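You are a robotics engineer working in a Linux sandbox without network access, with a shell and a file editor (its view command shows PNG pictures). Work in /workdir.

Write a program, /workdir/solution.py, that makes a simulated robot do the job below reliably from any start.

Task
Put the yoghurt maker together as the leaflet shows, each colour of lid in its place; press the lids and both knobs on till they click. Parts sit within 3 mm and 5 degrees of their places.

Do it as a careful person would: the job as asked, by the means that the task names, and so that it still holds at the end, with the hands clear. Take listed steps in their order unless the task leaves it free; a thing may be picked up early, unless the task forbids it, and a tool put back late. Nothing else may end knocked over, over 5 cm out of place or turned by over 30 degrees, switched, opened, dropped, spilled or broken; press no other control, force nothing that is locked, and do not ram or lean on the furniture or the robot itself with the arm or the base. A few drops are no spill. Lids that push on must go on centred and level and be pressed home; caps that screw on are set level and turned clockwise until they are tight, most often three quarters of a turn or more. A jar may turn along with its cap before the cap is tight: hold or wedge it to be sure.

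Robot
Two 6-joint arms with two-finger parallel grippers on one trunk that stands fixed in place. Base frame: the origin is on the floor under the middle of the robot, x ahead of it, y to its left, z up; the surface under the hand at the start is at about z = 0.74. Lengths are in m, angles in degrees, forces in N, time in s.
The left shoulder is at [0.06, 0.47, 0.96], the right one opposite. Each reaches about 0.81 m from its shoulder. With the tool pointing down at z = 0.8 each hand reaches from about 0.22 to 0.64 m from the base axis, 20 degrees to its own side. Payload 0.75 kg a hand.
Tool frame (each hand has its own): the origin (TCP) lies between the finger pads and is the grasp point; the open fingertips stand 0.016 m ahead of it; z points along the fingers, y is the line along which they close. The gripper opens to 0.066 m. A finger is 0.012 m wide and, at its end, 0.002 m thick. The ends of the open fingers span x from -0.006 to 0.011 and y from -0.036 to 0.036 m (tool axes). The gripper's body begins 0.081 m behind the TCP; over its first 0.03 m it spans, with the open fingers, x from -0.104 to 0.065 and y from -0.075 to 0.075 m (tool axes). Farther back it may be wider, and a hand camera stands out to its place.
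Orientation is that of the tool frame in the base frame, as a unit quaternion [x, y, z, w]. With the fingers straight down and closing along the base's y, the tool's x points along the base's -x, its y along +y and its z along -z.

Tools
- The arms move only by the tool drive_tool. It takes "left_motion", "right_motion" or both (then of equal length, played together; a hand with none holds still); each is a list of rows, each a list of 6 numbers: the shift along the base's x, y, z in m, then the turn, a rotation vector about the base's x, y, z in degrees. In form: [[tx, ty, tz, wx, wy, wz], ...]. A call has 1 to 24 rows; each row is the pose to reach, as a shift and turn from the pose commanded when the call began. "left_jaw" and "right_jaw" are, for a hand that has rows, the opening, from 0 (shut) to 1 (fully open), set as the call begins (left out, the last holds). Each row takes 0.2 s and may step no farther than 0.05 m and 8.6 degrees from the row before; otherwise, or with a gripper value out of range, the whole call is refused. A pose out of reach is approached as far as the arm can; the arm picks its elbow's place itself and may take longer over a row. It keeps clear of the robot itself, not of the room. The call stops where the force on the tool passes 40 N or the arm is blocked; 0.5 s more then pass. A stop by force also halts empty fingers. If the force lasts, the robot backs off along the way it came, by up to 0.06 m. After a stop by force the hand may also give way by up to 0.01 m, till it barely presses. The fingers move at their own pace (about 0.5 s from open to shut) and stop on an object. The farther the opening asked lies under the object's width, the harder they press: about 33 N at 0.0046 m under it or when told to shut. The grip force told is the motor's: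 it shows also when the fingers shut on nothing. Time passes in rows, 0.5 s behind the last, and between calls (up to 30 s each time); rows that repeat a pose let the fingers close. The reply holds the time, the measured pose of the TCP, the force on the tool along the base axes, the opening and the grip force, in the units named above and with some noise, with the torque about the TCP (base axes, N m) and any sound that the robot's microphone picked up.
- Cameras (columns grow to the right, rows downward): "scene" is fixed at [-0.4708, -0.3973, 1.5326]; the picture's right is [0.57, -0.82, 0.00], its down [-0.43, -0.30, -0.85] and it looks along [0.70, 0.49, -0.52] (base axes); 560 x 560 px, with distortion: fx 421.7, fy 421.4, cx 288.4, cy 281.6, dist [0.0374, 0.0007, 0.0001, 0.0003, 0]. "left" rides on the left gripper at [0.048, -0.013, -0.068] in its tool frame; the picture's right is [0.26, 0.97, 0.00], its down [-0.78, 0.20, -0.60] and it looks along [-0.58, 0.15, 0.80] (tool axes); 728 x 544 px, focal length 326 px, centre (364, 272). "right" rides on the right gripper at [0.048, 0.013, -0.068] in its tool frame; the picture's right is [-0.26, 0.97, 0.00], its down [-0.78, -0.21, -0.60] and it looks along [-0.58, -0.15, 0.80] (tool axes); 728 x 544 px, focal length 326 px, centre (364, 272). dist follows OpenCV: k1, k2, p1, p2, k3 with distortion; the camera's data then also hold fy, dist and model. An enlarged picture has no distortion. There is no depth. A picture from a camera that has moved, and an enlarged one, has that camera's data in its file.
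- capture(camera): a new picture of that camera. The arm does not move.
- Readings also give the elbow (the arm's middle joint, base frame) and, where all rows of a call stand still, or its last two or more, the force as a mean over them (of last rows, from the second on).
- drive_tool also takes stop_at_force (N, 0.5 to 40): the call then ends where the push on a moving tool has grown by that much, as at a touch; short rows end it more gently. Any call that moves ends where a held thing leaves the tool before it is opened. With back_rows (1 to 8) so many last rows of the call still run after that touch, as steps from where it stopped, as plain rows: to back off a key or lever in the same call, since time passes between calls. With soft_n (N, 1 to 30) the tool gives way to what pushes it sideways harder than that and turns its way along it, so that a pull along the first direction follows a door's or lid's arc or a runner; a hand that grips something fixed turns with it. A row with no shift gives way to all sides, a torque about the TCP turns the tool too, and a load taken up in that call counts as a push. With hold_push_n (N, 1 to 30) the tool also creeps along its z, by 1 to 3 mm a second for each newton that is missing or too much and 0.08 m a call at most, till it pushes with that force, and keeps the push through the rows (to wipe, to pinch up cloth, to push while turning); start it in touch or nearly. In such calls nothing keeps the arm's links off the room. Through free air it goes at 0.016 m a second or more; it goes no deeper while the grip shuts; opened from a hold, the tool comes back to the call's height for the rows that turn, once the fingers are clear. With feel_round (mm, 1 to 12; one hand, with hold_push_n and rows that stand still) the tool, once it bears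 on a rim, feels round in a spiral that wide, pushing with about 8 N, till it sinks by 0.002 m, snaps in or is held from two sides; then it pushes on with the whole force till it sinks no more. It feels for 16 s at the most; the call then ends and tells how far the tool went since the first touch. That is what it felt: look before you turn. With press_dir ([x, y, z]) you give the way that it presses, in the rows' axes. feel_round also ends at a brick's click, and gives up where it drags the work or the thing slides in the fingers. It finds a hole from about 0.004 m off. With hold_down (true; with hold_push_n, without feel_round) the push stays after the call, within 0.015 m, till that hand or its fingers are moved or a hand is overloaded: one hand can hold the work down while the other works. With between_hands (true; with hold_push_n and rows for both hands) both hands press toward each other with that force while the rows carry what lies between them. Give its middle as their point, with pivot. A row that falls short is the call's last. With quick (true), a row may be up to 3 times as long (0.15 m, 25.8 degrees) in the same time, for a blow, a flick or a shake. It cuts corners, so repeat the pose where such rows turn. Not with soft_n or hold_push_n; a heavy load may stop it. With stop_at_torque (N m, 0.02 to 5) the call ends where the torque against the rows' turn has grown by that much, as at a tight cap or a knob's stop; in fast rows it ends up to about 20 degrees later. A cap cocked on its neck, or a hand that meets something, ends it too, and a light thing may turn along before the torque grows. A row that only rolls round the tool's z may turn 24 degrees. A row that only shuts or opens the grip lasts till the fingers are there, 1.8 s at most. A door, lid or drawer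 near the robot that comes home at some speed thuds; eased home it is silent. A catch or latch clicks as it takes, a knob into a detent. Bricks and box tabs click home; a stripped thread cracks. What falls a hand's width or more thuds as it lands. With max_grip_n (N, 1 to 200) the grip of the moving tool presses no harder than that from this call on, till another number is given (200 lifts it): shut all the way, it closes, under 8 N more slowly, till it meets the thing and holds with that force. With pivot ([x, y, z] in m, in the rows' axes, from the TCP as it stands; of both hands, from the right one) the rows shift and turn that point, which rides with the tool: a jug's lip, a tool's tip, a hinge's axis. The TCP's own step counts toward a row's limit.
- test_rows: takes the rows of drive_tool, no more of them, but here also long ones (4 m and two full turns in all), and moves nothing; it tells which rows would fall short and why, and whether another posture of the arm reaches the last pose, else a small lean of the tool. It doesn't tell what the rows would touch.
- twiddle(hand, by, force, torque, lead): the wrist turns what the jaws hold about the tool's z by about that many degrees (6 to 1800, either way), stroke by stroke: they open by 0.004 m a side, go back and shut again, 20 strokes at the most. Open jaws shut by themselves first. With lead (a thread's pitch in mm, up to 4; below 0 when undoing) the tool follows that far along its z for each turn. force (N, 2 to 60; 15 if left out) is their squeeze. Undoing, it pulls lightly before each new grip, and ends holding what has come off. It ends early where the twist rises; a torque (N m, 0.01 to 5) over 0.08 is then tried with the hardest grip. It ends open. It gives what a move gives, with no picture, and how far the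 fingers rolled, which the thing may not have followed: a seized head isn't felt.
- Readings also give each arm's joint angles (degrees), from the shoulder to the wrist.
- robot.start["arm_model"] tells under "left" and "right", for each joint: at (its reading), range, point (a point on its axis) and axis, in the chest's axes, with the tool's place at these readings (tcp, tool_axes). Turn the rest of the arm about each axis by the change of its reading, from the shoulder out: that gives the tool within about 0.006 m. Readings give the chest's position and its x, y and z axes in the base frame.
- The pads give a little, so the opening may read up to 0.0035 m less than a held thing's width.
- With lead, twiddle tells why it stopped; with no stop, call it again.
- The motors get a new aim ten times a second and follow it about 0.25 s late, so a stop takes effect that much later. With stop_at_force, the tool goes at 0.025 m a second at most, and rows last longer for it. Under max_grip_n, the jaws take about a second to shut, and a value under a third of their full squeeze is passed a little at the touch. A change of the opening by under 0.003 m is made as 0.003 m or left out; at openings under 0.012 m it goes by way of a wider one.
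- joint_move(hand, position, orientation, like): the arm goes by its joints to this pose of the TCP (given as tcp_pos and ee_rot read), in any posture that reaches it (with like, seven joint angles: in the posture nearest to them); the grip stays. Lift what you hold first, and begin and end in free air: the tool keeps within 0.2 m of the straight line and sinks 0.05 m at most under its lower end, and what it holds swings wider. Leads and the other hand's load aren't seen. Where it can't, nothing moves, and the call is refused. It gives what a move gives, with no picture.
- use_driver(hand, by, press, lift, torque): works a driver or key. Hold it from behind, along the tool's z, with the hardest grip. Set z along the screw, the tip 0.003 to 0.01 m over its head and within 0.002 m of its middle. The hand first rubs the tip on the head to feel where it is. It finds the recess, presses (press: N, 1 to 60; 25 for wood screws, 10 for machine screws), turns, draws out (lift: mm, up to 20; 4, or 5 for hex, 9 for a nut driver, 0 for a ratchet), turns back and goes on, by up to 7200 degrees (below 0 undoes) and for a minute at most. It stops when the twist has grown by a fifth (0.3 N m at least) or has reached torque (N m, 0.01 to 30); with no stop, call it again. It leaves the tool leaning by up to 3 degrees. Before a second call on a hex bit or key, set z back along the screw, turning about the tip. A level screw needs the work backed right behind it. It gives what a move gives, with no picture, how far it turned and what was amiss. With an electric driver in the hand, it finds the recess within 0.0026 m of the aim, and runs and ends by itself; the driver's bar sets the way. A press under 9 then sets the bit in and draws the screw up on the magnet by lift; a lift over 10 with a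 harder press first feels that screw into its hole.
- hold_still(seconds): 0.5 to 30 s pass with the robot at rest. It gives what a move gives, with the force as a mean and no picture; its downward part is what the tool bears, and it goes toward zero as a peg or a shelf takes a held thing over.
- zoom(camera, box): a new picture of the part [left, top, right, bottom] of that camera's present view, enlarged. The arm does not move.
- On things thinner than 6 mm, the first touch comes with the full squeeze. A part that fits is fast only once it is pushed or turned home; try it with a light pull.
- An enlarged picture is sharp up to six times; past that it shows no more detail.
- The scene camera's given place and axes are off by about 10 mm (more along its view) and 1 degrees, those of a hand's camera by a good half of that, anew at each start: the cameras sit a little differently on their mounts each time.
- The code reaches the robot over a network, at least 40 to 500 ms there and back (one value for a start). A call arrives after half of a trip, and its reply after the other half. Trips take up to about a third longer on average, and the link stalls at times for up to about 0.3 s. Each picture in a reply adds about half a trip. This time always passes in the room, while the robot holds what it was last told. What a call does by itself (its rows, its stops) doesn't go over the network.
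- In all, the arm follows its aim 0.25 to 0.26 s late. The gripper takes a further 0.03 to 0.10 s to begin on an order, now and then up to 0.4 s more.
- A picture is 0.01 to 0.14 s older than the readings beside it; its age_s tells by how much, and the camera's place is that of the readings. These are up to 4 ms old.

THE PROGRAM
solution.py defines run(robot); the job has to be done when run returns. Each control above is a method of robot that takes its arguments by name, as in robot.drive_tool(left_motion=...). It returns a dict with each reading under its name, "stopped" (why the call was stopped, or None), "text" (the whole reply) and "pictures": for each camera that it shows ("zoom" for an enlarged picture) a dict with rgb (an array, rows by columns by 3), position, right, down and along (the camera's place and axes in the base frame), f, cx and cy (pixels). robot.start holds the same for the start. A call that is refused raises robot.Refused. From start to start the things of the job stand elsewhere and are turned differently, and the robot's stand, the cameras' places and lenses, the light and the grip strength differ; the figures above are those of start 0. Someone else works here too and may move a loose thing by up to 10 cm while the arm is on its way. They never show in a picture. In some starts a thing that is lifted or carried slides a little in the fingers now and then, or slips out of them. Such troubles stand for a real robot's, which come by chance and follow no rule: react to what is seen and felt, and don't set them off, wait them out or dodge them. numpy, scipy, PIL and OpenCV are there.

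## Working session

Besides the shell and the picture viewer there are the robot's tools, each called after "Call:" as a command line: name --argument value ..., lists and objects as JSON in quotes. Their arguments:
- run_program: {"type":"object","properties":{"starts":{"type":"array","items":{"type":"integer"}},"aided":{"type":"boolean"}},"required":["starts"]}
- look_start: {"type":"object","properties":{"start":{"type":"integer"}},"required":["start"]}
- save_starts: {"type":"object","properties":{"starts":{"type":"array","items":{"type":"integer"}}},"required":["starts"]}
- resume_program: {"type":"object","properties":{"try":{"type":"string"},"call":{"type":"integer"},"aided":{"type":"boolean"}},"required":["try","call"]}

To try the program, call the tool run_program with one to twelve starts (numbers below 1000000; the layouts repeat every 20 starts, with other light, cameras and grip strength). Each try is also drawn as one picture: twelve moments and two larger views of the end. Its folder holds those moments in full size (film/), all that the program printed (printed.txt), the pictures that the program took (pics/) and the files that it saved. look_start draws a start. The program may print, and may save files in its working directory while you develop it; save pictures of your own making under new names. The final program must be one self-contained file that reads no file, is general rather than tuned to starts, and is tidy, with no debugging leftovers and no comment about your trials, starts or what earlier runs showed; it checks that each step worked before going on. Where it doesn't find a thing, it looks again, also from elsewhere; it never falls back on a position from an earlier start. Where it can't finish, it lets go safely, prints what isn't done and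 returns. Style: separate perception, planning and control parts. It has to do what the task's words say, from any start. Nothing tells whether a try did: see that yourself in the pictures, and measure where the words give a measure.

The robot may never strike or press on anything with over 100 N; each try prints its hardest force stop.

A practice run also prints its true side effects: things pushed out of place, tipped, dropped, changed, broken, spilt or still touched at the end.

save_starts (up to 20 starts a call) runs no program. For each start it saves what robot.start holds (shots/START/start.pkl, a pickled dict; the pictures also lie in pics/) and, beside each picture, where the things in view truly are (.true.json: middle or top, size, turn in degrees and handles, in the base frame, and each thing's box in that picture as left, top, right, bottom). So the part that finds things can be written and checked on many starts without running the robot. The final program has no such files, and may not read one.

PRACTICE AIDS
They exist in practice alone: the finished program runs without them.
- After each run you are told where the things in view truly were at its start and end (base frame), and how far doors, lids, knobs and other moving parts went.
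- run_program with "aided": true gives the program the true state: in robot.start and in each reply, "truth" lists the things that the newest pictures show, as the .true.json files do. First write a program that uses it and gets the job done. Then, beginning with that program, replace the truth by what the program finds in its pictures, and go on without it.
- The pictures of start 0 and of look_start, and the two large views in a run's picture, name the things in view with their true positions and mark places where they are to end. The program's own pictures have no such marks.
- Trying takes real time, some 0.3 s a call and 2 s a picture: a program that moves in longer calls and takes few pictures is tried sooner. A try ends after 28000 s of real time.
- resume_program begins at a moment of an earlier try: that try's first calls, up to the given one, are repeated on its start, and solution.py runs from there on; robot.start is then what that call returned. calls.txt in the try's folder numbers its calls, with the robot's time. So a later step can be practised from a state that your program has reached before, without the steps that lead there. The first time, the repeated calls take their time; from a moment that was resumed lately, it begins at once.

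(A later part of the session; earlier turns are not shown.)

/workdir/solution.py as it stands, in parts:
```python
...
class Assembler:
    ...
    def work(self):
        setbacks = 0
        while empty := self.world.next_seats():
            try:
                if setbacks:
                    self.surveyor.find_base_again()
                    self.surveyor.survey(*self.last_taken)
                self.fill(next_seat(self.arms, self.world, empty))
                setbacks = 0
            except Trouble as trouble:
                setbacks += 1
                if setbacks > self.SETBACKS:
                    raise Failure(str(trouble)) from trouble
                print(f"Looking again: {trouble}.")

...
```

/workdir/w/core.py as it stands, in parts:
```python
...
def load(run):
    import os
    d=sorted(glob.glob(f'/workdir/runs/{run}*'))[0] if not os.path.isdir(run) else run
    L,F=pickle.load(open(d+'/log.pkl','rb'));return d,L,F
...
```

View /workdir/w/a034.png

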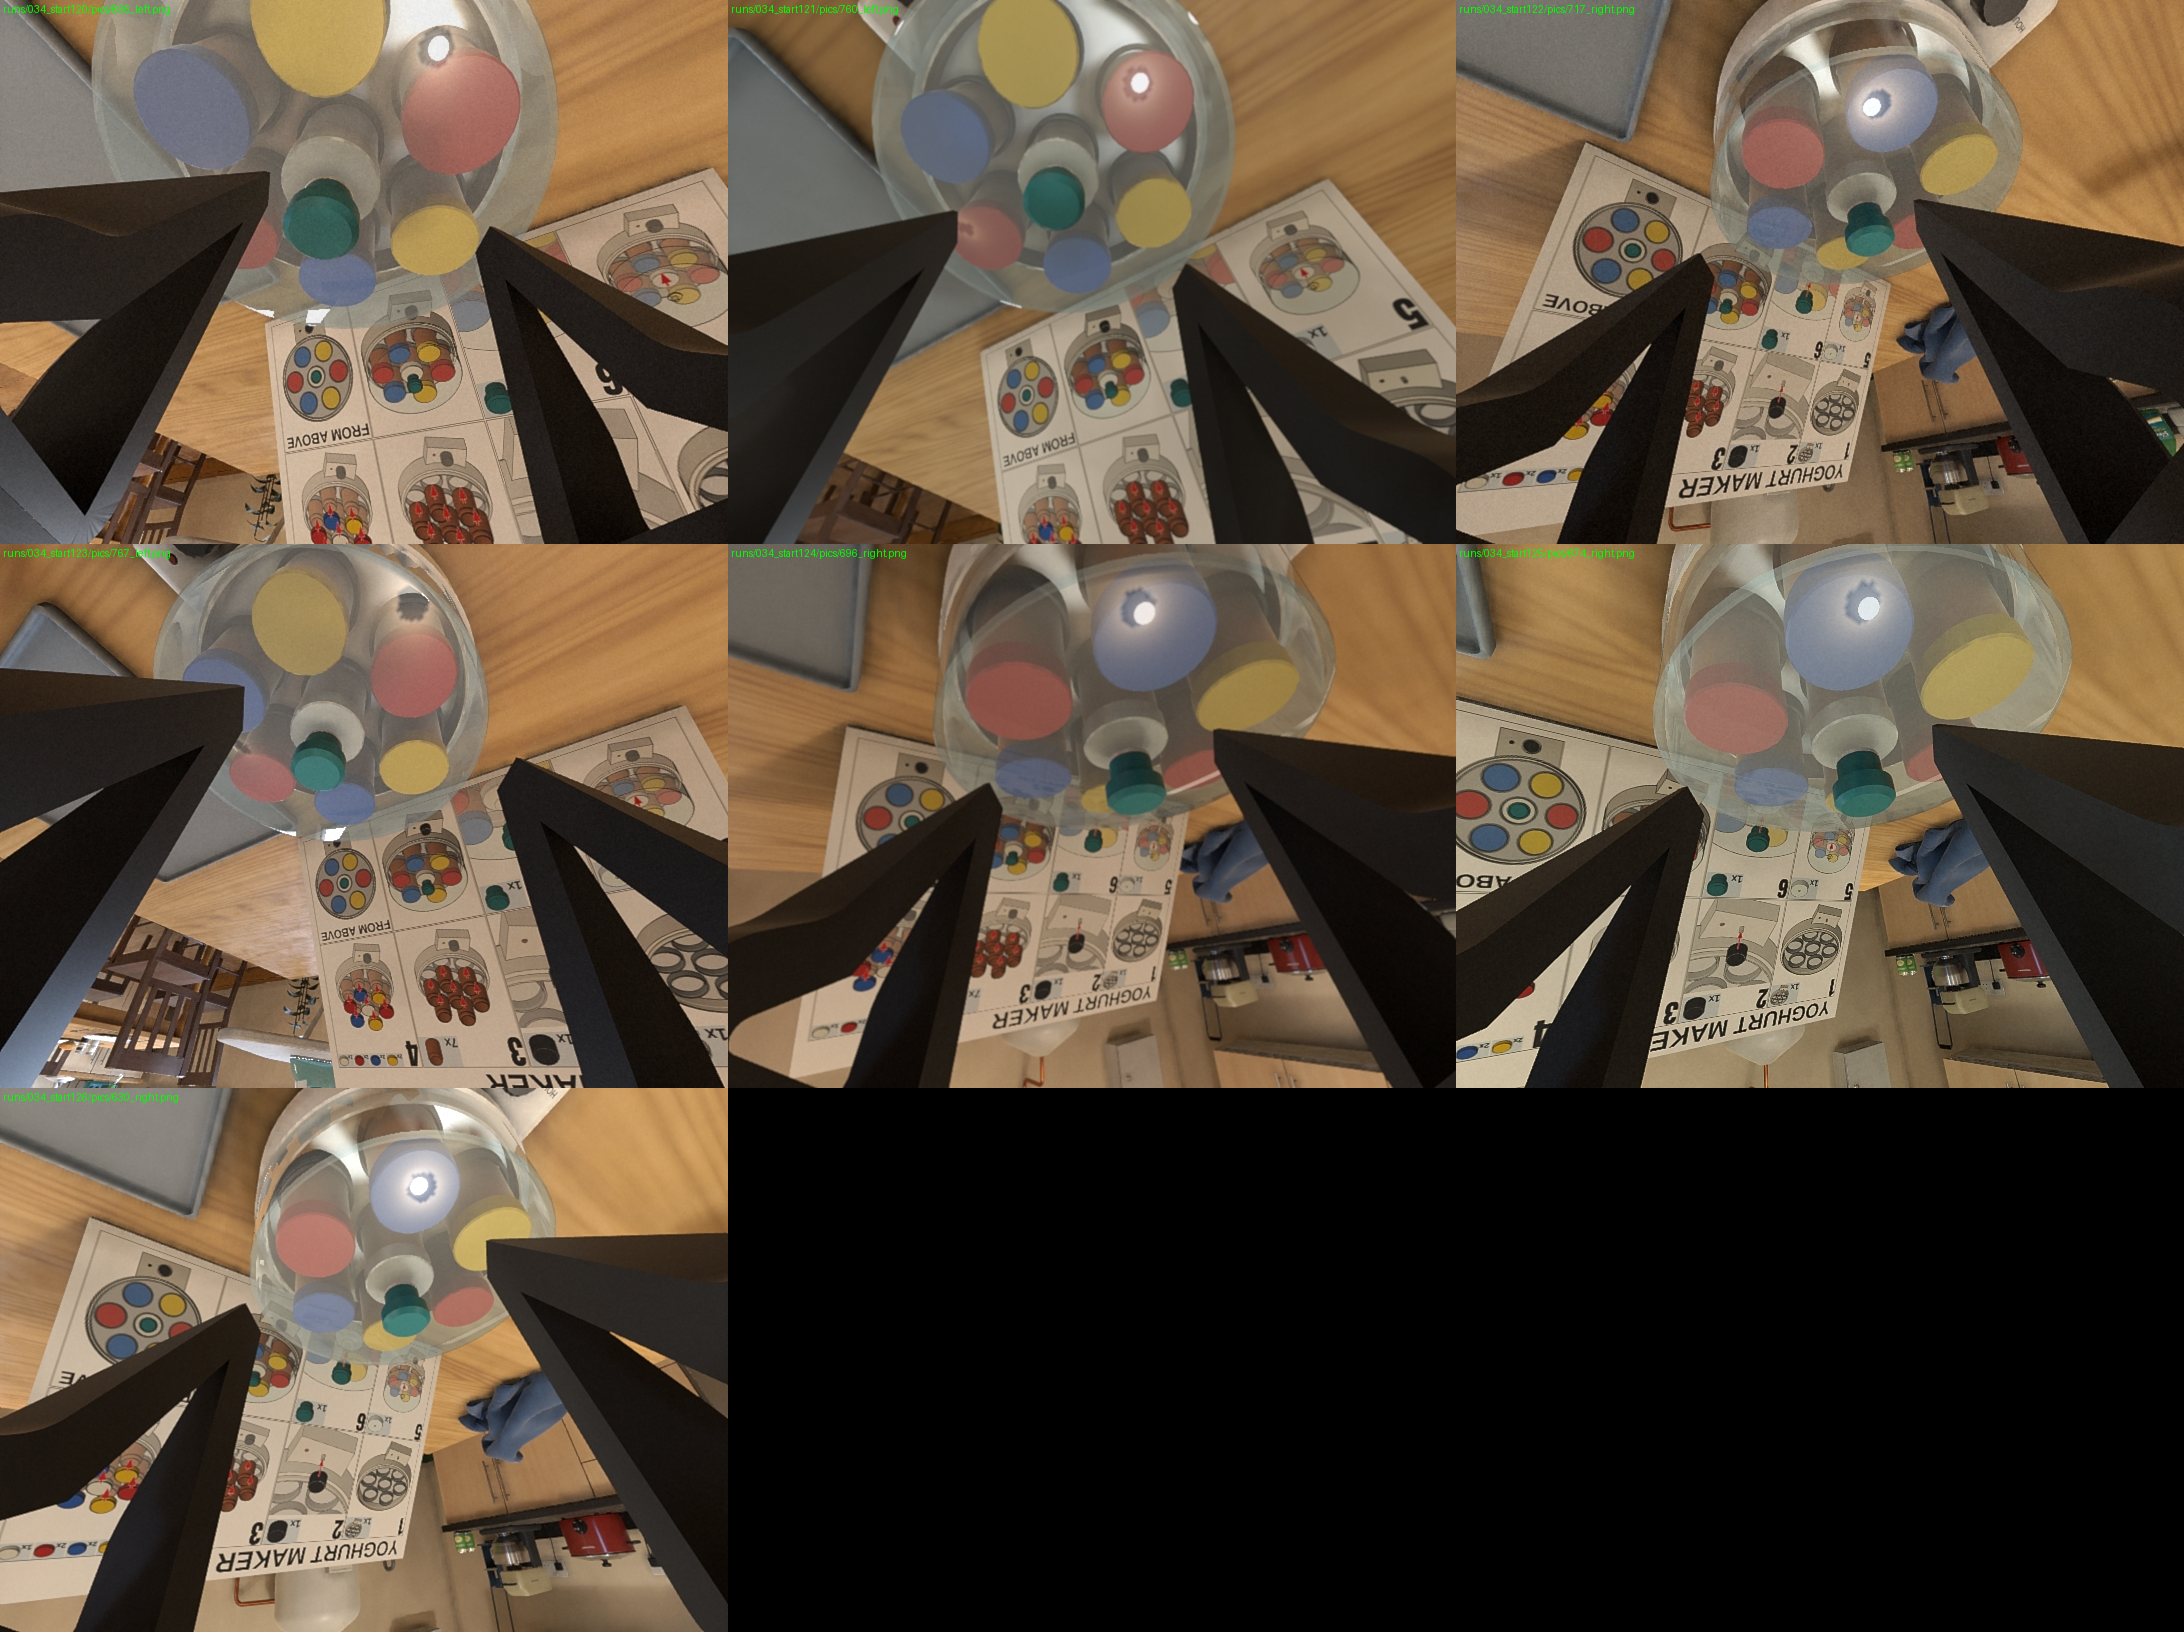

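View /workdir/w/a035.png

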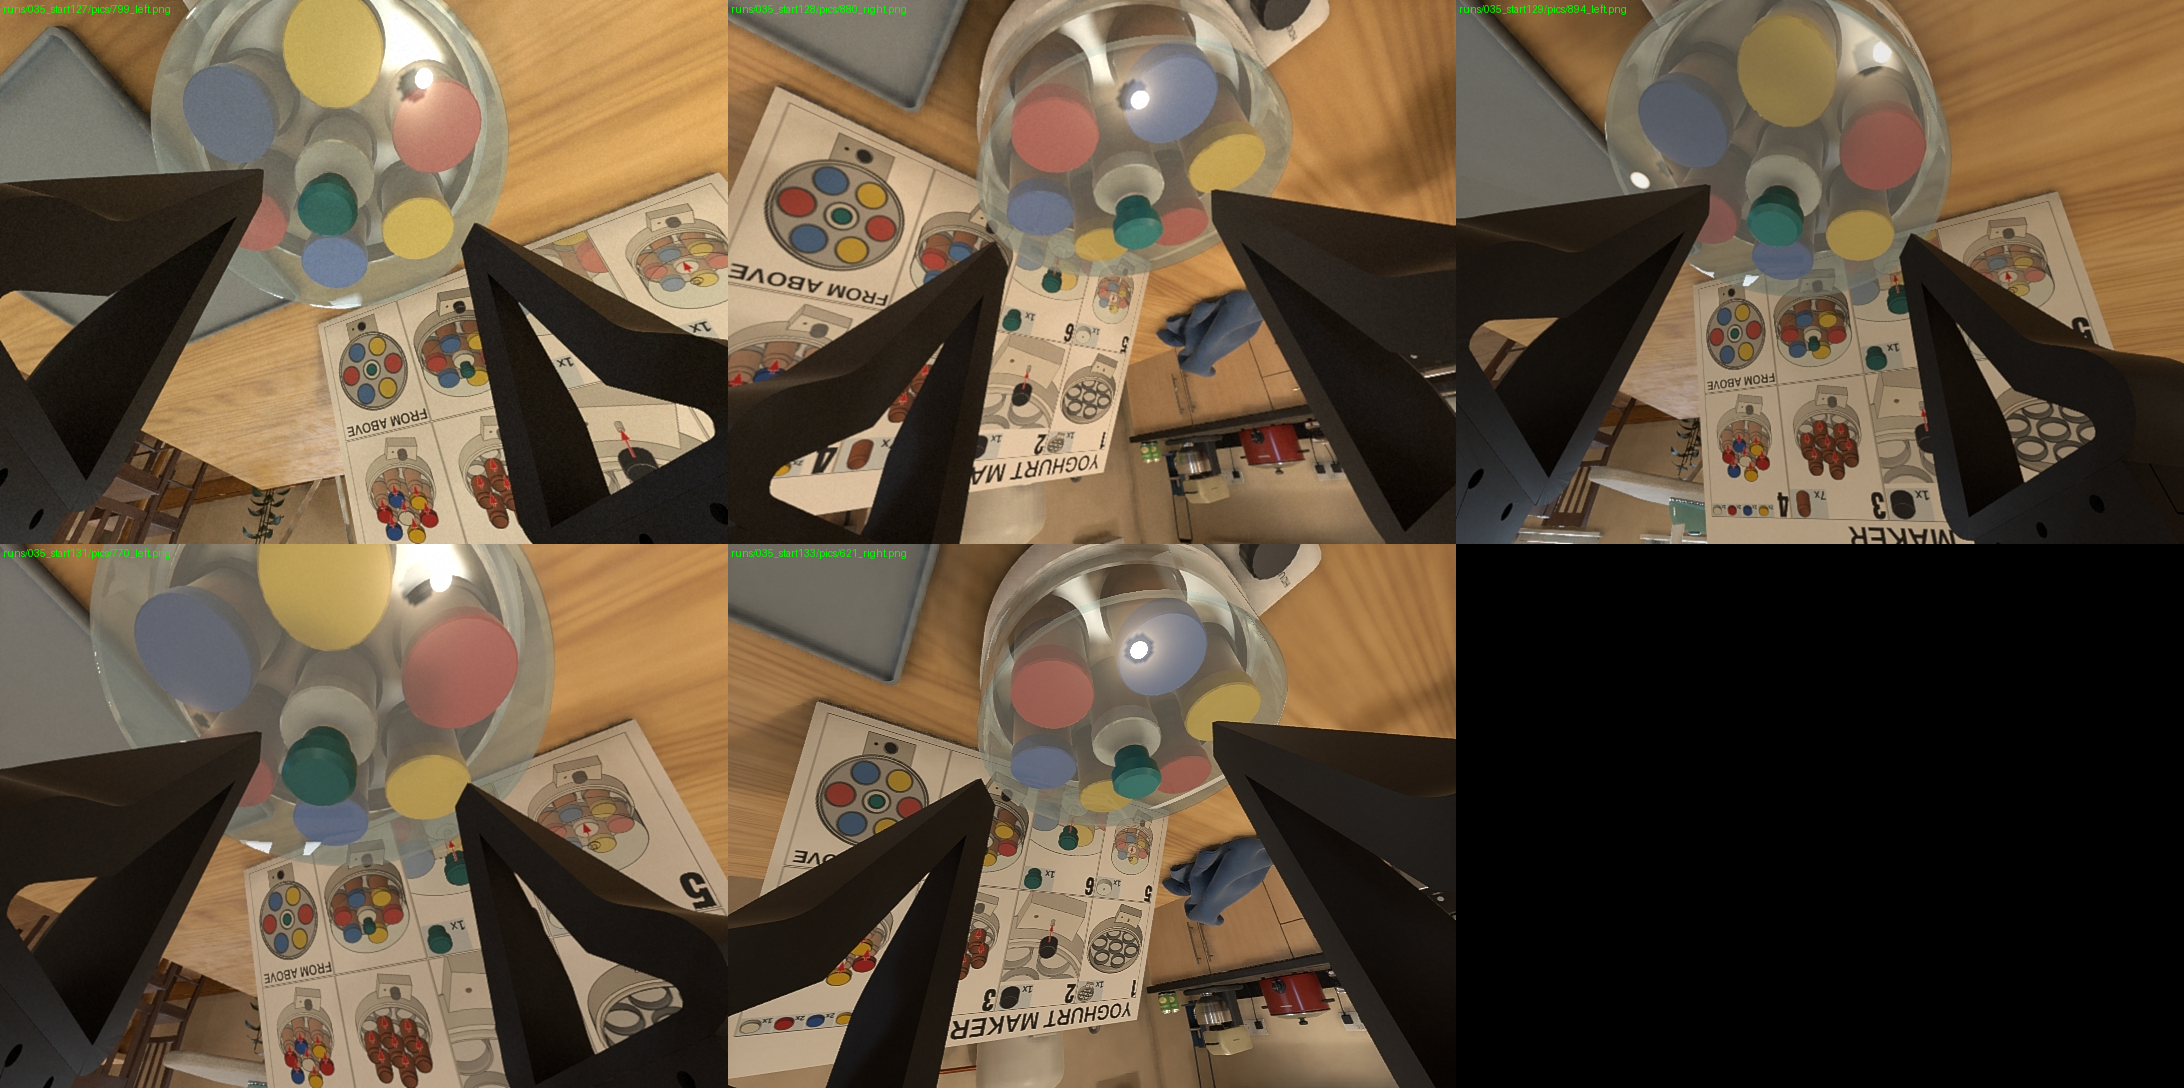

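```bash
cd /workdir && cat src/45_plan.py && cat src/40_world.py
```

```text
# ---------------------------------------------------------------------------
# Planning: where to look from, and how to come at a part or a seat.
# ---------------------------------------------------------------------------

SIGHT = unit(np.array([-0.3, 0, 0.95]))     # the camera's freest line of sight, in tool axes
TILTS = np.arange(0, 61, 4) * DEG
SWINGS = np.arange(-84, 85, 12) * DEG
RELAY_COST = 1.0
AWKWARD_COST = 3.0                          # of a grasp with the wrist nearly straight


def viewpoint(model, world, target, distance, swing=0.0, slant=20 * DEG, roll=0.0):
    """A pose from which the camera sees the target, as near as can be to the one described: the
    line of sight slants from the vertical, and swings from the arm's own heading."""
    changes = np.array([(farther, lower) for farther in np.arange(0, 0.2, 0.02)
                        for lower in np.arange(-20, 45, 5) * DEG])
    changes = changes[np.argsort(np.hypot(changes[:, 0] / 0.1, changes[:, 1] / (20 * DEG)))]
    poses = []
    for farther, lower in changes:
        rotation = (tool_rotation(model.heading_to(target) + swing, slant + lower - 18 * DEG)
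                    @ turn(roll * SIGHT))
        reach = model.lens()[:3, 3] + (distance + farther) * SIGHT
        poses.append(pose_of(target - rotation @ reach, rotation))
    poses = np.array(poses)
    good = ((poses[:, 2, 3] > world.travel_height() + 0.045) & model.reaches(poses)
            & (world.hand_gaps(poses, FULL_OPENING).min(-1) > 0.04))
    return poses[good][0] if good.any() else None


def overlook(model, world, above, target, height=0.19):
    """A pose turned like `above`, and no lower, from which the camera sees the target."""
    eye = (above @ model.lens())[:3, 3]
    sight = above[:3, :3] @ SIGHT
    rise = max(target[2] + height * -sight[2] - eye[2], 0)
    shift = target + sight * (eye[2] + rise - target[2]) / sight[2] - eye
    inward = -level(model.heading_to(above[:3, 3]))
    poses = np.array([shifted(above, share * shift + back * inward)
                      for share in (1, 0.7, 0.4, 0) for back in (0, 0.02, 0.04, 0.06)])
    good = model.reaches(poses) & (world.hand_gaps(poses, FULL_OPENING).min(-1) > 0.015)
    return poses[good][0] if good.any() else above


def rest_pose(model, tilt=0.0):
    """Beside the work, high and out of the other arm's way."""
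    shoulder = model.chain.shoulder
    return pose_of([shoulder[0] + 0.26, 0.87 * shoulder[1], TABLE + 0.24],
                   tool_rotation(-np.sign(shoulder[1]) * 15 * DEG, tilt))


def route(model, world, start, goal):
    """The corners of a way over the table to the goal that keeps clear of the leaflet."""
    def drawn_in(pose, by):
        return shifted(pose, -by * level(model.heading_to(pose[:3, 3])))

    def room(corners):
        poses = np.array([between(a, b, share) for a, b in zip([start] + corners, corners)
                          for share in np.linspace(0, 1, 12)])
        return world.hand_gaps(poses, FULL_OPENING).min(-1)

    ways = [[goal]]
    for by in (0.04, 0.08, 0.12, 0.16):
        ways += [[drawn_in(start, by), goal], [drawn_in(goal, by), goal],
                 [drawn_in(start, by), drawn_in(goal, by), goal]]
    enough = min(0.03, 0.8 * room([goal])[[0, -1]].min())
    return next((way for way in ways if room(way).min() >= enough), None) or max(
        ways, key=lambda way: room(way).min())


def lowest_tip(rotation):
    """The lowest point between the fingertips, in the frame of a tool that is turned so."""
    tips = finger_sections(0)[0, 0] * [1, 0, 1]
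    return tips[np.argmin(tips @ rotation[2])]


def grasp_pose(kind, foot, heading, tilt):
    """The tool's pose when it holds an upright part that has its foot here."""
    rotation = tool_rotation(heading, tilt)
    below = rotation[2] @ (PINCH - lowest_tip(rotation))
    return pose_of(foot + (kind.tips + below) * UP - rotation @ PINCH, rotation)


def holding(held, like, foot):
    """The tool's pose, turned much like the given one, with the held part at rest here."""
    part = like @ held
    rotation = turn(aligning(part[:3, 2], resting(part, foot)[:3, 2])) @ like[:3, :3]
    return pose_of(foot - rotation @ held[:3, 3], rotation)


def wide_for(kind):
    """The opening with which the fingers pass a part."""
    return max(kind.width + 12 * MM, 24 * MM)


def backed(poses, rise):
    """The poses drawn back along their fingers until they are higher by this much."""
    return shifted(poses, poses[..., :3, 2] * rise / poses[..., 2:3, 2])


def sighting_rise(kind):
    """How far over its grasp the hand takes a last look at a part."""
    return kind.height - kind.tips + 0.028


def grasp_costs(model, world, kind, poses, lift, without, fetching):
    """What it costs to hold a part in each of a stack of poses and to lift it from there;
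    `fetching` tells that the hand comes down empty."""
    able = model.stretch(poses) < model.REACH[1]
    if fetching:
        able &= model.stretch(backed(poses, sighting_rise(kind) + 0.02)) < model.REACH[1]
    able[able] = model.reaches(shifted(poses[able], lift * UP))
    rises = np.array([0, 0.5, 1]) * sighting_rise(kind) if fetching else [0]
    gaps = np.min([world.hand_gaps(backed(poses[able], rise), wide_for(kind), without)
                   for rise in rises], axis=0)
    tight = (np.maximum(1 - gaps / (14 * MM), 0) ** 2).sum(-1)
    costs = np.full(able.shape, np.inf)
    costs[able] = np.where(gaps.min(-1, initial=1) > 1.2 * MM,
                           0.15 * tight + AWKWARD_COST * ~model.reaches(poses[able]), np.inf)
    return costs


class Stances:
    """The best way, for each tilt, in which an arm can hold a part at one place."""

    def __init__(self, model, world, kind, foot, taken=None):
        """`taken` is the part itself, if the hand comes empty to fetch it."""
        heading = model.heading_to(foot)
        poses = np.array([[grasp_pose(kind, foot, heading + swing, tilt) for swing in SWINGS]
                          for tilt in TILTS])
        costs = (SWINGS / (70 * DEG)) ** 2 + grasp_costs(
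            model, world, kind, poses, world.travel_height() - foot[2], taken, taken is not None)
        self.costs = costs.min(1)
        self.poses = poses[np.arange(len(TILTS)), costs.argmin(1)]


@dataclass
class Leg:
    """One carry of a part by one arm: to its seat, or to a spot where it changes hands."""

    cost: float
    model: ArmModel
    part: Part
    tilt: int               # index into TILTS; None for a part that lies on its side
    take: np.ndarray
    leave: np.ndarray
    spot: np.ndarray = None


def best_leg(model, part, taking, leaving, spot=None):
    tilting = (TILTS / (25 * DEG)) ** 2 * (1 if spot is None else 0.4)
    costs = taking.costs + leaving.costs + tilting
    best = np.argmin(costs)
    return Leg(costs[best], model, part, best, taking.poses[best], leaving.poses[best], spot)


def spread_out(spots, apart, count):
    """The first so many of the spots that keep this distance from each other."""
    chosen = []
    for spot in spots:
        if len(chosen) < count and all(length(spot - other) > apart for other in chosen):
            chosen.append(spot)
    return chosen


def relay_spots(models, world, kind):
    """Free spots, apart from each other, that lie well for both arms."""
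    def worth(spot):
        far = max(length(flat(spot - model.chain.shoulder)) for model in models)
        return min(world.room_at(spot, kind), 0.035) - max(far, 0.55)

    free = [spot for spot in world.spots if world.room_at(spot, kind) > 0.015]
    return spread_out(sorted(free, key=worth, reverse=True), 0.028, 5)


def plan_leg(models, world, seat):
    """The next carry toward filling the seat, or None if no part can be brought there."""
    kind = seat.kind
    parts = [part for part in world.loose
             if (part.kind, part.colour) == (kind, seat.colour) and is_upright(part.pose)]
    fitting = {model: Stances(model, world, kind, world.foot_of(seat)) for model in models}
    taking = {(model, part): Stances(model, world, kind, part.foot, part)
              for model in models for part in parts}
    legs = [best_leg(model, part, stances, fitting[model])
            for (model, part), stances in taking.items()]
    if kind is not DOME and min((leg.cost for leg in legs), default=0) > RELAY_COST:
        for spot in relay_spots(models, world, kind):
            relayed = Part(kind, standing(spot), seat.colour)
            there = {model: Stances(model, world, kind, spot, relayed) for model in models}
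            onward = min(best_leg(model, relayed, there[model], fitting[model]).cost
                         for model in models)
            for (model, part), stances in taking.items():
                legs.append(best_leg(model, part, stances, there[model], spot))
                legs[-1].cost += onward + RELAY_COST
    return min((leg for leg in legs if leg.cost < np.inf), key=lambda leg: leg.cost, default=None)


def parking_places(world, leg):
    """Poses and spots for setting down the part of a leg that is broken off, the nearest to
    its old place first."""
    kind, old = leg.part.kind, leg.part.foot
    if leg.tilt is None:
        yield leg.leave, leg.spot
    else:
        free = [spot for spot in world.spots if world.room_at(spot, kind) > 6 * MM]
        for spot in spread_out(sorted(free, key=lambda spot: length(spot - old)), 0.04, 20):
            stances = Stances(leg.model, world, kind, spot)
            if stances.costs[leg.tilt] < np.inf:
                yield stances.poses[leg.tilt], spot
    yield leg.take, old


def next_seat(models, world, seats):
    """Of these seats the one farthest from the arms, since the hand leans over the nearer ones."""
    return max(seats, key=lambda seat: min(length(flat(world.foot_of(seat) - model.chain.shoulder))
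                                           for model in models))


# ---------------------------------------------------------------------------
# Planning: what is known of the table, and how a hand keeps clear of it.
# ---------------------------------------------------------------------------

STAND_FRONT, STAND_TOP = 0.19, 0.84     # the robot's own stand, which overlooks the table


@dataclass(eq=False)
class Seat:
    """A place in the finished maker, in the base's frame."""

    name: str
    kind: Kind
    place: np.ndarray
    colour: str             # for a lid, None until the leaflet is read
    under: "Seat" = None    # the seat whose part bears this one
    filled: bool = False


class World:
    """The base, the leaflet, the loose parts, and the seats with what is fitted in them."""

    def __init__(self):
        self.base = None
        self.leaflet = None
        self.loose = []
        self.deserted = []      # parts as they were thought to stand where none was found
        self.snags = deque(maxlen=6)    # points at which a fingertip was held up
        self.spots = []         # points of the table and the tray on which a part stands firmly
        self.timer = Seat("timer knob", TIMER_KNOB, SHAFT, "black")
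        self.jars = [Seat(f"jar {k + 1}", JAR, socket, "terracotta")
                     for k, socket in enumerate(SOCKETS)]
        self.lids = [Seat(f"lid of {jar.name}", LID, jar.place + JAR_SHOULDER * UP, None, jar)
                     for jar in self.jars]
        self.dome = Seat("dome", DOME, DOME_SEAT, "clear")
        self.handle = Seat("dome knob", DOME_KNOB, DOME_SEAT + DOME_TOP * UP, "green", self.dome)
        self.steps = [[self.timer], self.jars, self.lids, [self.dome], [self.handle]]
        self.seats = [seat for step in self.steps for seat in step]

    def foot_of(self, seat):
        return carry(self.base, seat.place)

    def aim_for(self, seat):
        """The point to look at so as to see the seat and much of the base."""
        return carry(self.base, seat.place * [0.4, 0.4, 1])

    def offset(self, seat, pose):
        """How far the top of a part with this pose lies from where it belongs in the seat."""
        top = seat.kind.rim[1] * UP
        return carry(pose, top) - self.foot_of(seat) - top

    def sits(self, seat, pose):
        offset = self.offset(seat, pose)
        return length(flat(offset)) < 3.5 * MM and offset[2] < 2 * MM and tilt_of(pose) < 5 * DEG

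    def next_seats(self):
        """The empty seats of the first step that is not finished."""
        empty = ([seat for seat in step if not seat.filled] for step in self.steps)
        return next(filter(None, empty), [])

    def wanted(self):
        """Kind and colour of each part that is not fitted yet."""
        return [(seat.kind, seat.colour) for seat in self.seats if not seat.filled]

    def maker(self, without=None):
        """Shape of the base with what is fitted to it."""
        fitted = [seat for seat in self.seats if seat.filled and seat is not without]
        return sum((seat.kind.shape.at(seat.place) for seat in fitted), EMPTY_BASE)

    def screens(self, without=None):
        """Shapes and poses of the things that may hide a part."""
        return ([(part.kind.shape, part.pose) for part in self.loose if part is not without]
                + [(self.maker(without), self.base)])

    def drums(self, without=None):
        """Upright cylinders round everything but one part or seat: x, y, radius and top."""
        bodies = [(part.pose, part.kind) for part in self.loose if part is not without]
        bodies += [(standing(self.foot_of(seat)), seat.kind) for seat in self.seats
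                   if seat.filled and seat is not without]
        drums = [(x, y, 2 * MM, z) for x, y, z in self.snags]
        for pose, kind in bodies:
            if is_upright(pose):
                top = pose[2, 3] + (DOME_TOP if kind is DOME else kind.height)
                drums.append((*pose[:2, 3], kind.radius, top))
            else:
                axis = carry(pose, np.outer([0.2, 0.5, 0.8], kind.height * UP))
                drums += [(x, y, 1.1 * kind.radius, z + kind.radius) for x, y, z in axis]
        if self.base is not None:
            drums.append((*self.base[:2, 3], BASE_RADIUS, TABLE + DOME_SEAT[2]))
            drums.append((*self.base[:2, 3], LIP[0] + 1 * MM, TABLE + LIP[1]))
            for side in (-1, 1):
                corner = carry(self.base, SHAFT + [0, side * 22 * MM, 0])
                drums.append((*corner[:2], 32 * MM, corner[2]))
        return np.reshape(drums, (-1, 4))

    def add_spot(self, spot):
        if all(length(flat(spot - other)) > 0.02 for other in self.spots):
            self.spots.append(spot.copy())

    def room_at(self, spot, kind, without=None):
        """The gap that would be left round a part standing on this spot."""
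        drums = self.drums(without)
        return (np.linalg.norm(drums[:, :2] - spot[:2], axis=1) - drums[:, 2]).min() - kind.radius

    def clearance(self, points, without=None):
        """Distance of each point from the nearest thing in the room, the table aside."""
        gaps = np.hypot(np.maximum(points[..., 0] - STAND_FRONT, 0),
                        np.maximum(points[..., 2] - STAND_TOP, 0))
        for x, y, radius, top in self.drums(without):
            beside = np.hypot(points[..., 0] - x, points[..., 1] - y) - radius
            gaps = np.minimum(gaps, np.hypot(np.maximum(beside, 0),
                                             np.maximum(points[..., 2] - top, 0)))
        if self.leaflet is not None:
            up, left, out = np.moveaxis(carry(inverse(self.leaflet), points), -1, 0)
            beyond = [up - LEAFLET_SIZE[0], np.abs(left) - LEAFLET_SIZE[1] / 2, out]
            gaps = np.minimum(gaps, np.linalg.norm(np.maximum(beyond, 0), axis=0))
        return gaps

    def hand_gaps(self, poses, opening, without=None):
        """The clearance of each point of a hand at each of a stack of poses."""
        local = hand_points(opening)
        points = local @ np.swapaxes(poses[..., :3, :3], -1, -2) + poses[..., None, :3, 3]
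        over_table = np.where(local[:, 2] < -20 * MM, np.maximum(points[..., 2] - TRAY, 0), np.inf)
        return np.minimum(self.clearance(points, without), over_table)

    def is_free(self, point):
        """Whether a point of the table lies outside the maker and in front of the leaflet."""
        if length(flat(point - self.base[:3, 3])) < BASE_RADIUS + 0.01:
            return False
        _, left, out = carry(inverse(self.leaflet), point)
        return out > 0 or abs(left) > LEAFLET_SIZE[1] / 2

    def may_hold_jar(self, point):
        """Whether a jar that is not found yet may lie at this point."""
        return self.is_free(point) and all(length(flat(point - part.foot)) > 1.5 * JAR.radius
                                           for part in self.loose if part.kind is JAR)

    def travel_height(self):
        """The height at which things pass over all that stands on the table."""
        return max(self.drums()[:, 3].max(initial=0), TRAY + JAR.height) + 0.02
```

```bash
cd /workdir && cat src/60_arm.py && python - <<'E'
import json
for n in ('436_left','446_left'):
    print(n, json.load(open(f'runs/035_start132/pics/{n}.json')))
E
```

```text
# ---------------------------------------------------------------------------
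# Control: one arm, moved by true poses.
# ---------------------------------------------------------------------------


class Failure(Exception):
    """A step that cannot be done."""


class Trouble(Exception):
    """Things are not as they were last seen, or a move has gone amiss."""


class Arm:
    """Moves a hand along true poses, making up for the friction in its soft joints."""

    # A joint sticks while its command lies within SLACK of where it is, less SAG.
    SLACK = np.array([0.25, 0.65, 0.5, 0.2, 0.2, 0.2]) * DEG
    SAG = np.array([0, 1.0, 0.6, 0, 0, 0]) * DEG
    STIFFNESS = np.array([77, 260, 280, 55, 76, 50])    # N m a radian
    SHOULDER, WRIST = [1], [3, 4]
    MOST_ROWS = 24

    def __init__(self, robot, side):
        self.robot, self.side = robot, side
        self.model = ArmModel(robot.start, side)
        self.slack = np.zeros(6)
        self.fingers_known = False
        self.sounds = ""
        self.held = None        # the pose, in the tool's frame, of the part between the fingers
        self.note(robot.start)

    def note(self, reply):
        self.reply = reply
        self.sounds += str(reply.get("heard", ""))
        self.opening = reply[f"{self.side}_opening"]
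        self.joints = self.model.chain.solve(
            tool_reading(reply, self.side), np.radians(reply[f"{self.side}_joint angles"])[JOINTS])

    @property
    def pose(self):
        return self.model.tool(self.joints)

    def call(self, rows, opening=None, **options):
        """One call of drive_tool; the rows are twists in m and radians."""
        if opening is not None:
            options[f"{self.side}_jaw"] = float(np.clip(opening / FULL_OPENING, 0, 1))
        options[f"{self.side}_motion"] = (np.array(rows) / np.repeat([1, DEG], 3)).tolist()
        try:
            self.note(self.robot.drive_tool(**options))
        except self.robot.Refused as refusal:
            raise Trouble(f"a move of the {self.side} arm was refused ({refusal})") from refusal

    def drive(self, path, torques=0.0, **options):
        """Drives through joint angles, one set a row, with the torques on top. A joint that is to
        stand still is told the middle of its slack. Tells whether the arm was not stopped."""
        joints, slack, commands = self.joints, self.slack, []
        for target in path:
            step, joints = target - joints, target
            slack = np.clip(slack + 4 * step, -self.SLACK, self.SLACK) * (np.abs(step) > 1e-5)
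            commands.append(joints - self.SAG + slack)
        forward = self.model.chain.forward
        self.call(difference(forward(np.array(commands) + torques / self.STIFFNESS),
                             forward(self.joints - self.SAG + self.slack)), **options)
        self.slack = np.clip(slack + joints - self.joints, -self.SLACK, self.SLACK) * (slack != 0)
        return not self.reply["stopped"]

    def path(self, goals, pace):
        """Joint angles along straight lines through the goals, easing off at each; `pace` is the
        longest step of a row. A wide turn follows the joints, lest one run into its stop."""
        model, path, start = self.model, [self.joints], self.pose
        for goal in goals:
            shift, angle = map(length, np.split(difference(goal, start), 2))
            if wide := angle > 70 * DEG and model.reaches(goal[None])[0]:
                first, swing = path[-1], model.posture(goal[None])[0] - path[-1]
                angle = 0.8 * np.abs(swing).sum()
            count = int(1.5 * max(shift / pace, angle / (6 * DEG))) + 1
            for share in np.arange(1, count + 1) / count:
                eased = share ** 2 * (3 - 2 * share)
                pose = between(start, goal, eased)
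                if wide:
                    pose[:3, :3] = model.tool(first + eased * swing)[:3, :3]
                path.append(model.joints_for(pose, path[-1]))
            start = goal
        return path[1:]

    def move(self, *goals, pace=0.03, rest=0, **options):
        """Moves through the goals, and waits `rest` rows. Tells whether it was not stopped."""
        path = self.path(goals, pace)
        path, stalls = np.array(path + path[-1:] * rest), 0
        while len(path):
            rows = np.array_split(path, -(-len(path) // self.MOST_ROWS))[0]
            if not self.drive(rows, **options):
                return False
            gaps = np.linalg.norm((self.model.tool(rows) - self.pose)[:, :3, 3], axis=1)
            short = "out of reach" in self.reply["text"] and gaps[-1] > 15 * MM
            stalls += short
            if stalls > 3:
                raise Trouble(f"the {self.side} arm falls short of its way")
            path = path[gaps.argmin() if short else len(rows):]
        return True

    def rise(self, point, height):
        """Goes straight up until a point of the tool is at this height, unless it is there."""
        missing = height - carry(self.pose, point)[2]
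        if missing > 3 * MM:
            self.move(shifted(self.pose, missing * UP))

    def turned(self, which, point, target):
        """Joint angles, changed in these joints alone, that bring a point of the tool to the
        target; with a single joint, to its height."""
        joints, axes = self.joints.copy(), slice(3 - len(which), 3)
        for _ in range(2):
            miss = target - carry(self.model.tool(joints), point)
            joints[which] += np.linalg.solve(self.model.levers(joints, point)[which, axes].T,
                                             miss[axes])
        return joints

    def dip(self, point, height):
        """Brings a point of the tool to this height by the shoulder alone, whose arc is true
        however the other joints stick."""
        self.drive(np.linspace(self.joints, self.turned(self.SHOULDER, point, height * UP), 3)[1:])

    def aim(self, point, target, within, fallback):
        """Turns the wrist till a dip would bring the point to the target. Where the wrist alone
        cannot do it, the whole arm first goes to the pose `fallback`."""
        for allowed in np.linspace(within, within + 0.7 * MM, 14):
            low = self.turned(self.SHOULDER, point, target)
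            if length(carry(self.model.tool(low), point) - target) < allowed:
                return True
            joints = self.turned(self.SHOULDER + self.WRIST, point, target)
            joints[self.SHOULDER] = self.joints[self.SHOULDER]
            if np.abs(joints - self.joints).max() < 1.5 * DEG:
                self.drive([joints])
            else:
                self.move(fallback, pace=0.01)
        return False

    def settle(self, goal, point, within):
        """Nudges till a point of the tool is where the goal has it, and tells whether it is."""
        target = carry(goal, point)
        for _ in range(4):
            if not self.aim(point, target, within, goal):
                break
            high = carry(self.pose, point)[2] - target[2]
            if abs(high) > within:
                self.dip(point, target[2])
                if carry(self.pose, point)[2] - target[2] > max(0.8 * high, 3.5 * MM):
                    break
            if np.abs(carry(self.pose, point) - target).max() < within:
                return True
        return False

    def press(self, goal, point, force):
        """Goes to the goal, pushes straight down at a point of the tool, and lets up again.
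        A command that merely lay deeper would push outward as much as down."""
        path = self.path([goal], 0.006)
        shares = [0] * len(path) + [0.2, 0.4, 0.6, 0.8, 1, 1, 1, 1, 0.6, 0.3, 0]
        torques = np.outer(shares, self.model.levers(path[-1], point) @ (-force * UP))
        self.drive(path + path[-1:] * (len(shares) - len(path)), torques)

    def set_opening(self, opening):
        self.call(np.zeros((1, 6)), opening)

    def picture(self):
        """A new picture of the hand's camera, and the joint angles at which it was taken."""
        picture = self.robot.capture(camera=self.side)["pictures"][self.side]
        reading = camera_reading(picture) @ inverse(self.model.mount)
        return picture, self.model.chain.solve(reading, self.joints)

    def view(self, picture, joints):
        view = View(picture, self.model.tool(joints), self.model.lens())
        view.covered = finger_mask(view, self.opening, 4 if self.fingers_known else 25)
        return view

    def look(self):
        return self.view(*self.picture())


436_left {'position': [0.3061, 0.0078, 0.9147], 'right': [0.6983, 0.7157, -0.0122], 'down': [0.5603, -0.5358, 0.6316], 'along': [0.4454, -0.4479, -0.7753], 'f': 325.6, 'cx': 364.0, 'cy': 272.0, 'age_s': 0.088}
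446_left {'position': [0.4085, 0.1376, 1.0093], 'right': [0.4567, 0.8896, -0.0095], 'down': [0.688, -0.3465, 0.6377], 'along': [0.564, -0.2977, -0.7703], 'f': 325.6, 'cx': 364.0, 'cy': 272.0, 'age_s': 0.096}
```

```bash
cd /workdir && cmp solution.py runs/035_start133/solution.py && cmp solution.py runs/033_start114/solution.py && echo "identical to the tested file" && python -c "import ast;ast.parse(open('solution.py').read());print('parses')" && grep -nE "dbg\(|open\(|pickle|truth|imwrite|imread|np\.(load|save)|\.json|TODO|start [0-9]|earlier run|trial" solution.py; grep -nE "^(import|from) " solution.py; grep -n "^# [A-Z][a-z]*:" solution.py; sed -n 1,14p solution.py; for r in runs/033_* runs/034_* runs/035_*; do echo "$r: $(grep -v 'put together' $r/printed.txt | sed 's/Looking again: //' | cut -c1-45 | sort | uniq -c | tr -s ' ' | tr '\n' ';')"; done
```

```text
identical to the tested file
parses
18:from collections import Counter, deque
19:from contextlib import suppress
20:from dataclasses import dataclass
21:from functools import lru_cache
22:from itertools import islice, product
24:import cv2
25:import numpy as np
26:from scipy.optimize import least_squares
27:from scipy.spatial.transform import Rotation
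495:# Perception: pictures, and fitting a shape's edges to them.
697:# Perception: finding things anywhere in a picture.
859:# Perception: the loose parts and the bare table.
1065:# Perception: learning the arms' errors from pictures of the base.
1140:# Planning: what is known of the table, and how a hand keeps clear of it.
1282:# Planning: where to look from, and how to come at a part or a seat.
1498:# Planning: standing up a jar that has fallen over.
1573:# Control: one arm, moved by true poses.
1752:# Control: looking round.
1968:# Control: fetching and fitting the parts.
"""Puts the yoghurt maker together as its leaflet shows.

The leaflet's order is: timer knob, seven jars, their lids, dome, dome knob. Where each colour of
lid goes is read from its view from above.

Perception fits the edges of known shapes to the pictures of the hands' cameras. Pictures of the
base from all sides first give the errors of the arms' readings, so that the rest of the program
works with true poses.

Planning keeps a model of the table and picks the arm, the grasp and, where one grasp will not do,
a spot on which a part is set down in between.

Control looks at a part just before it is taken, at how it lies in the fingers, and at its seat;
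it presses what clicks till the click is heard, and looks at the result. Where anything is amiss,
runs/033_start114: 
runs/033_start115: 
runs/033_start116: 
runs/033_start117:  1 something is in the way under the jar.;
runs/033_start118:  1 the jar has slipped from the fingers.;
runs/033_start119:  1 the timer knob has gone from its place.;
runs/033_start130: 
runs/034_start120:  1 the jar has slipped from the fingers.;
runs/034_start121:  1 the jar has slipped from the fingers.;
runs/034_start122:  1 the jar has gone from its place.;
runs/034_start123:  1 the jar has slipped from the fingers.;
runs/034_start124: 
runs/034_start125:  1 the jar has gone from its place.;
runs/034_start126: 
runs/035_start127:  1 the lid has gone from its place.;
runs/035_start128:  1 the jar has gone from its place.; 2 the jar has slipped from the fingers.;
runs/035_start129:  1 the jar has gone from its place.;
runs/035_start131: 
runs/035_start132:  1 Stopped: no way was found to fit the jar 4. N; 5 no way was found to fit the jar 4.; 2 the jar has gone from its place.; 1 the jar has slipped from the fingers.;
runs/035_start133: 
```

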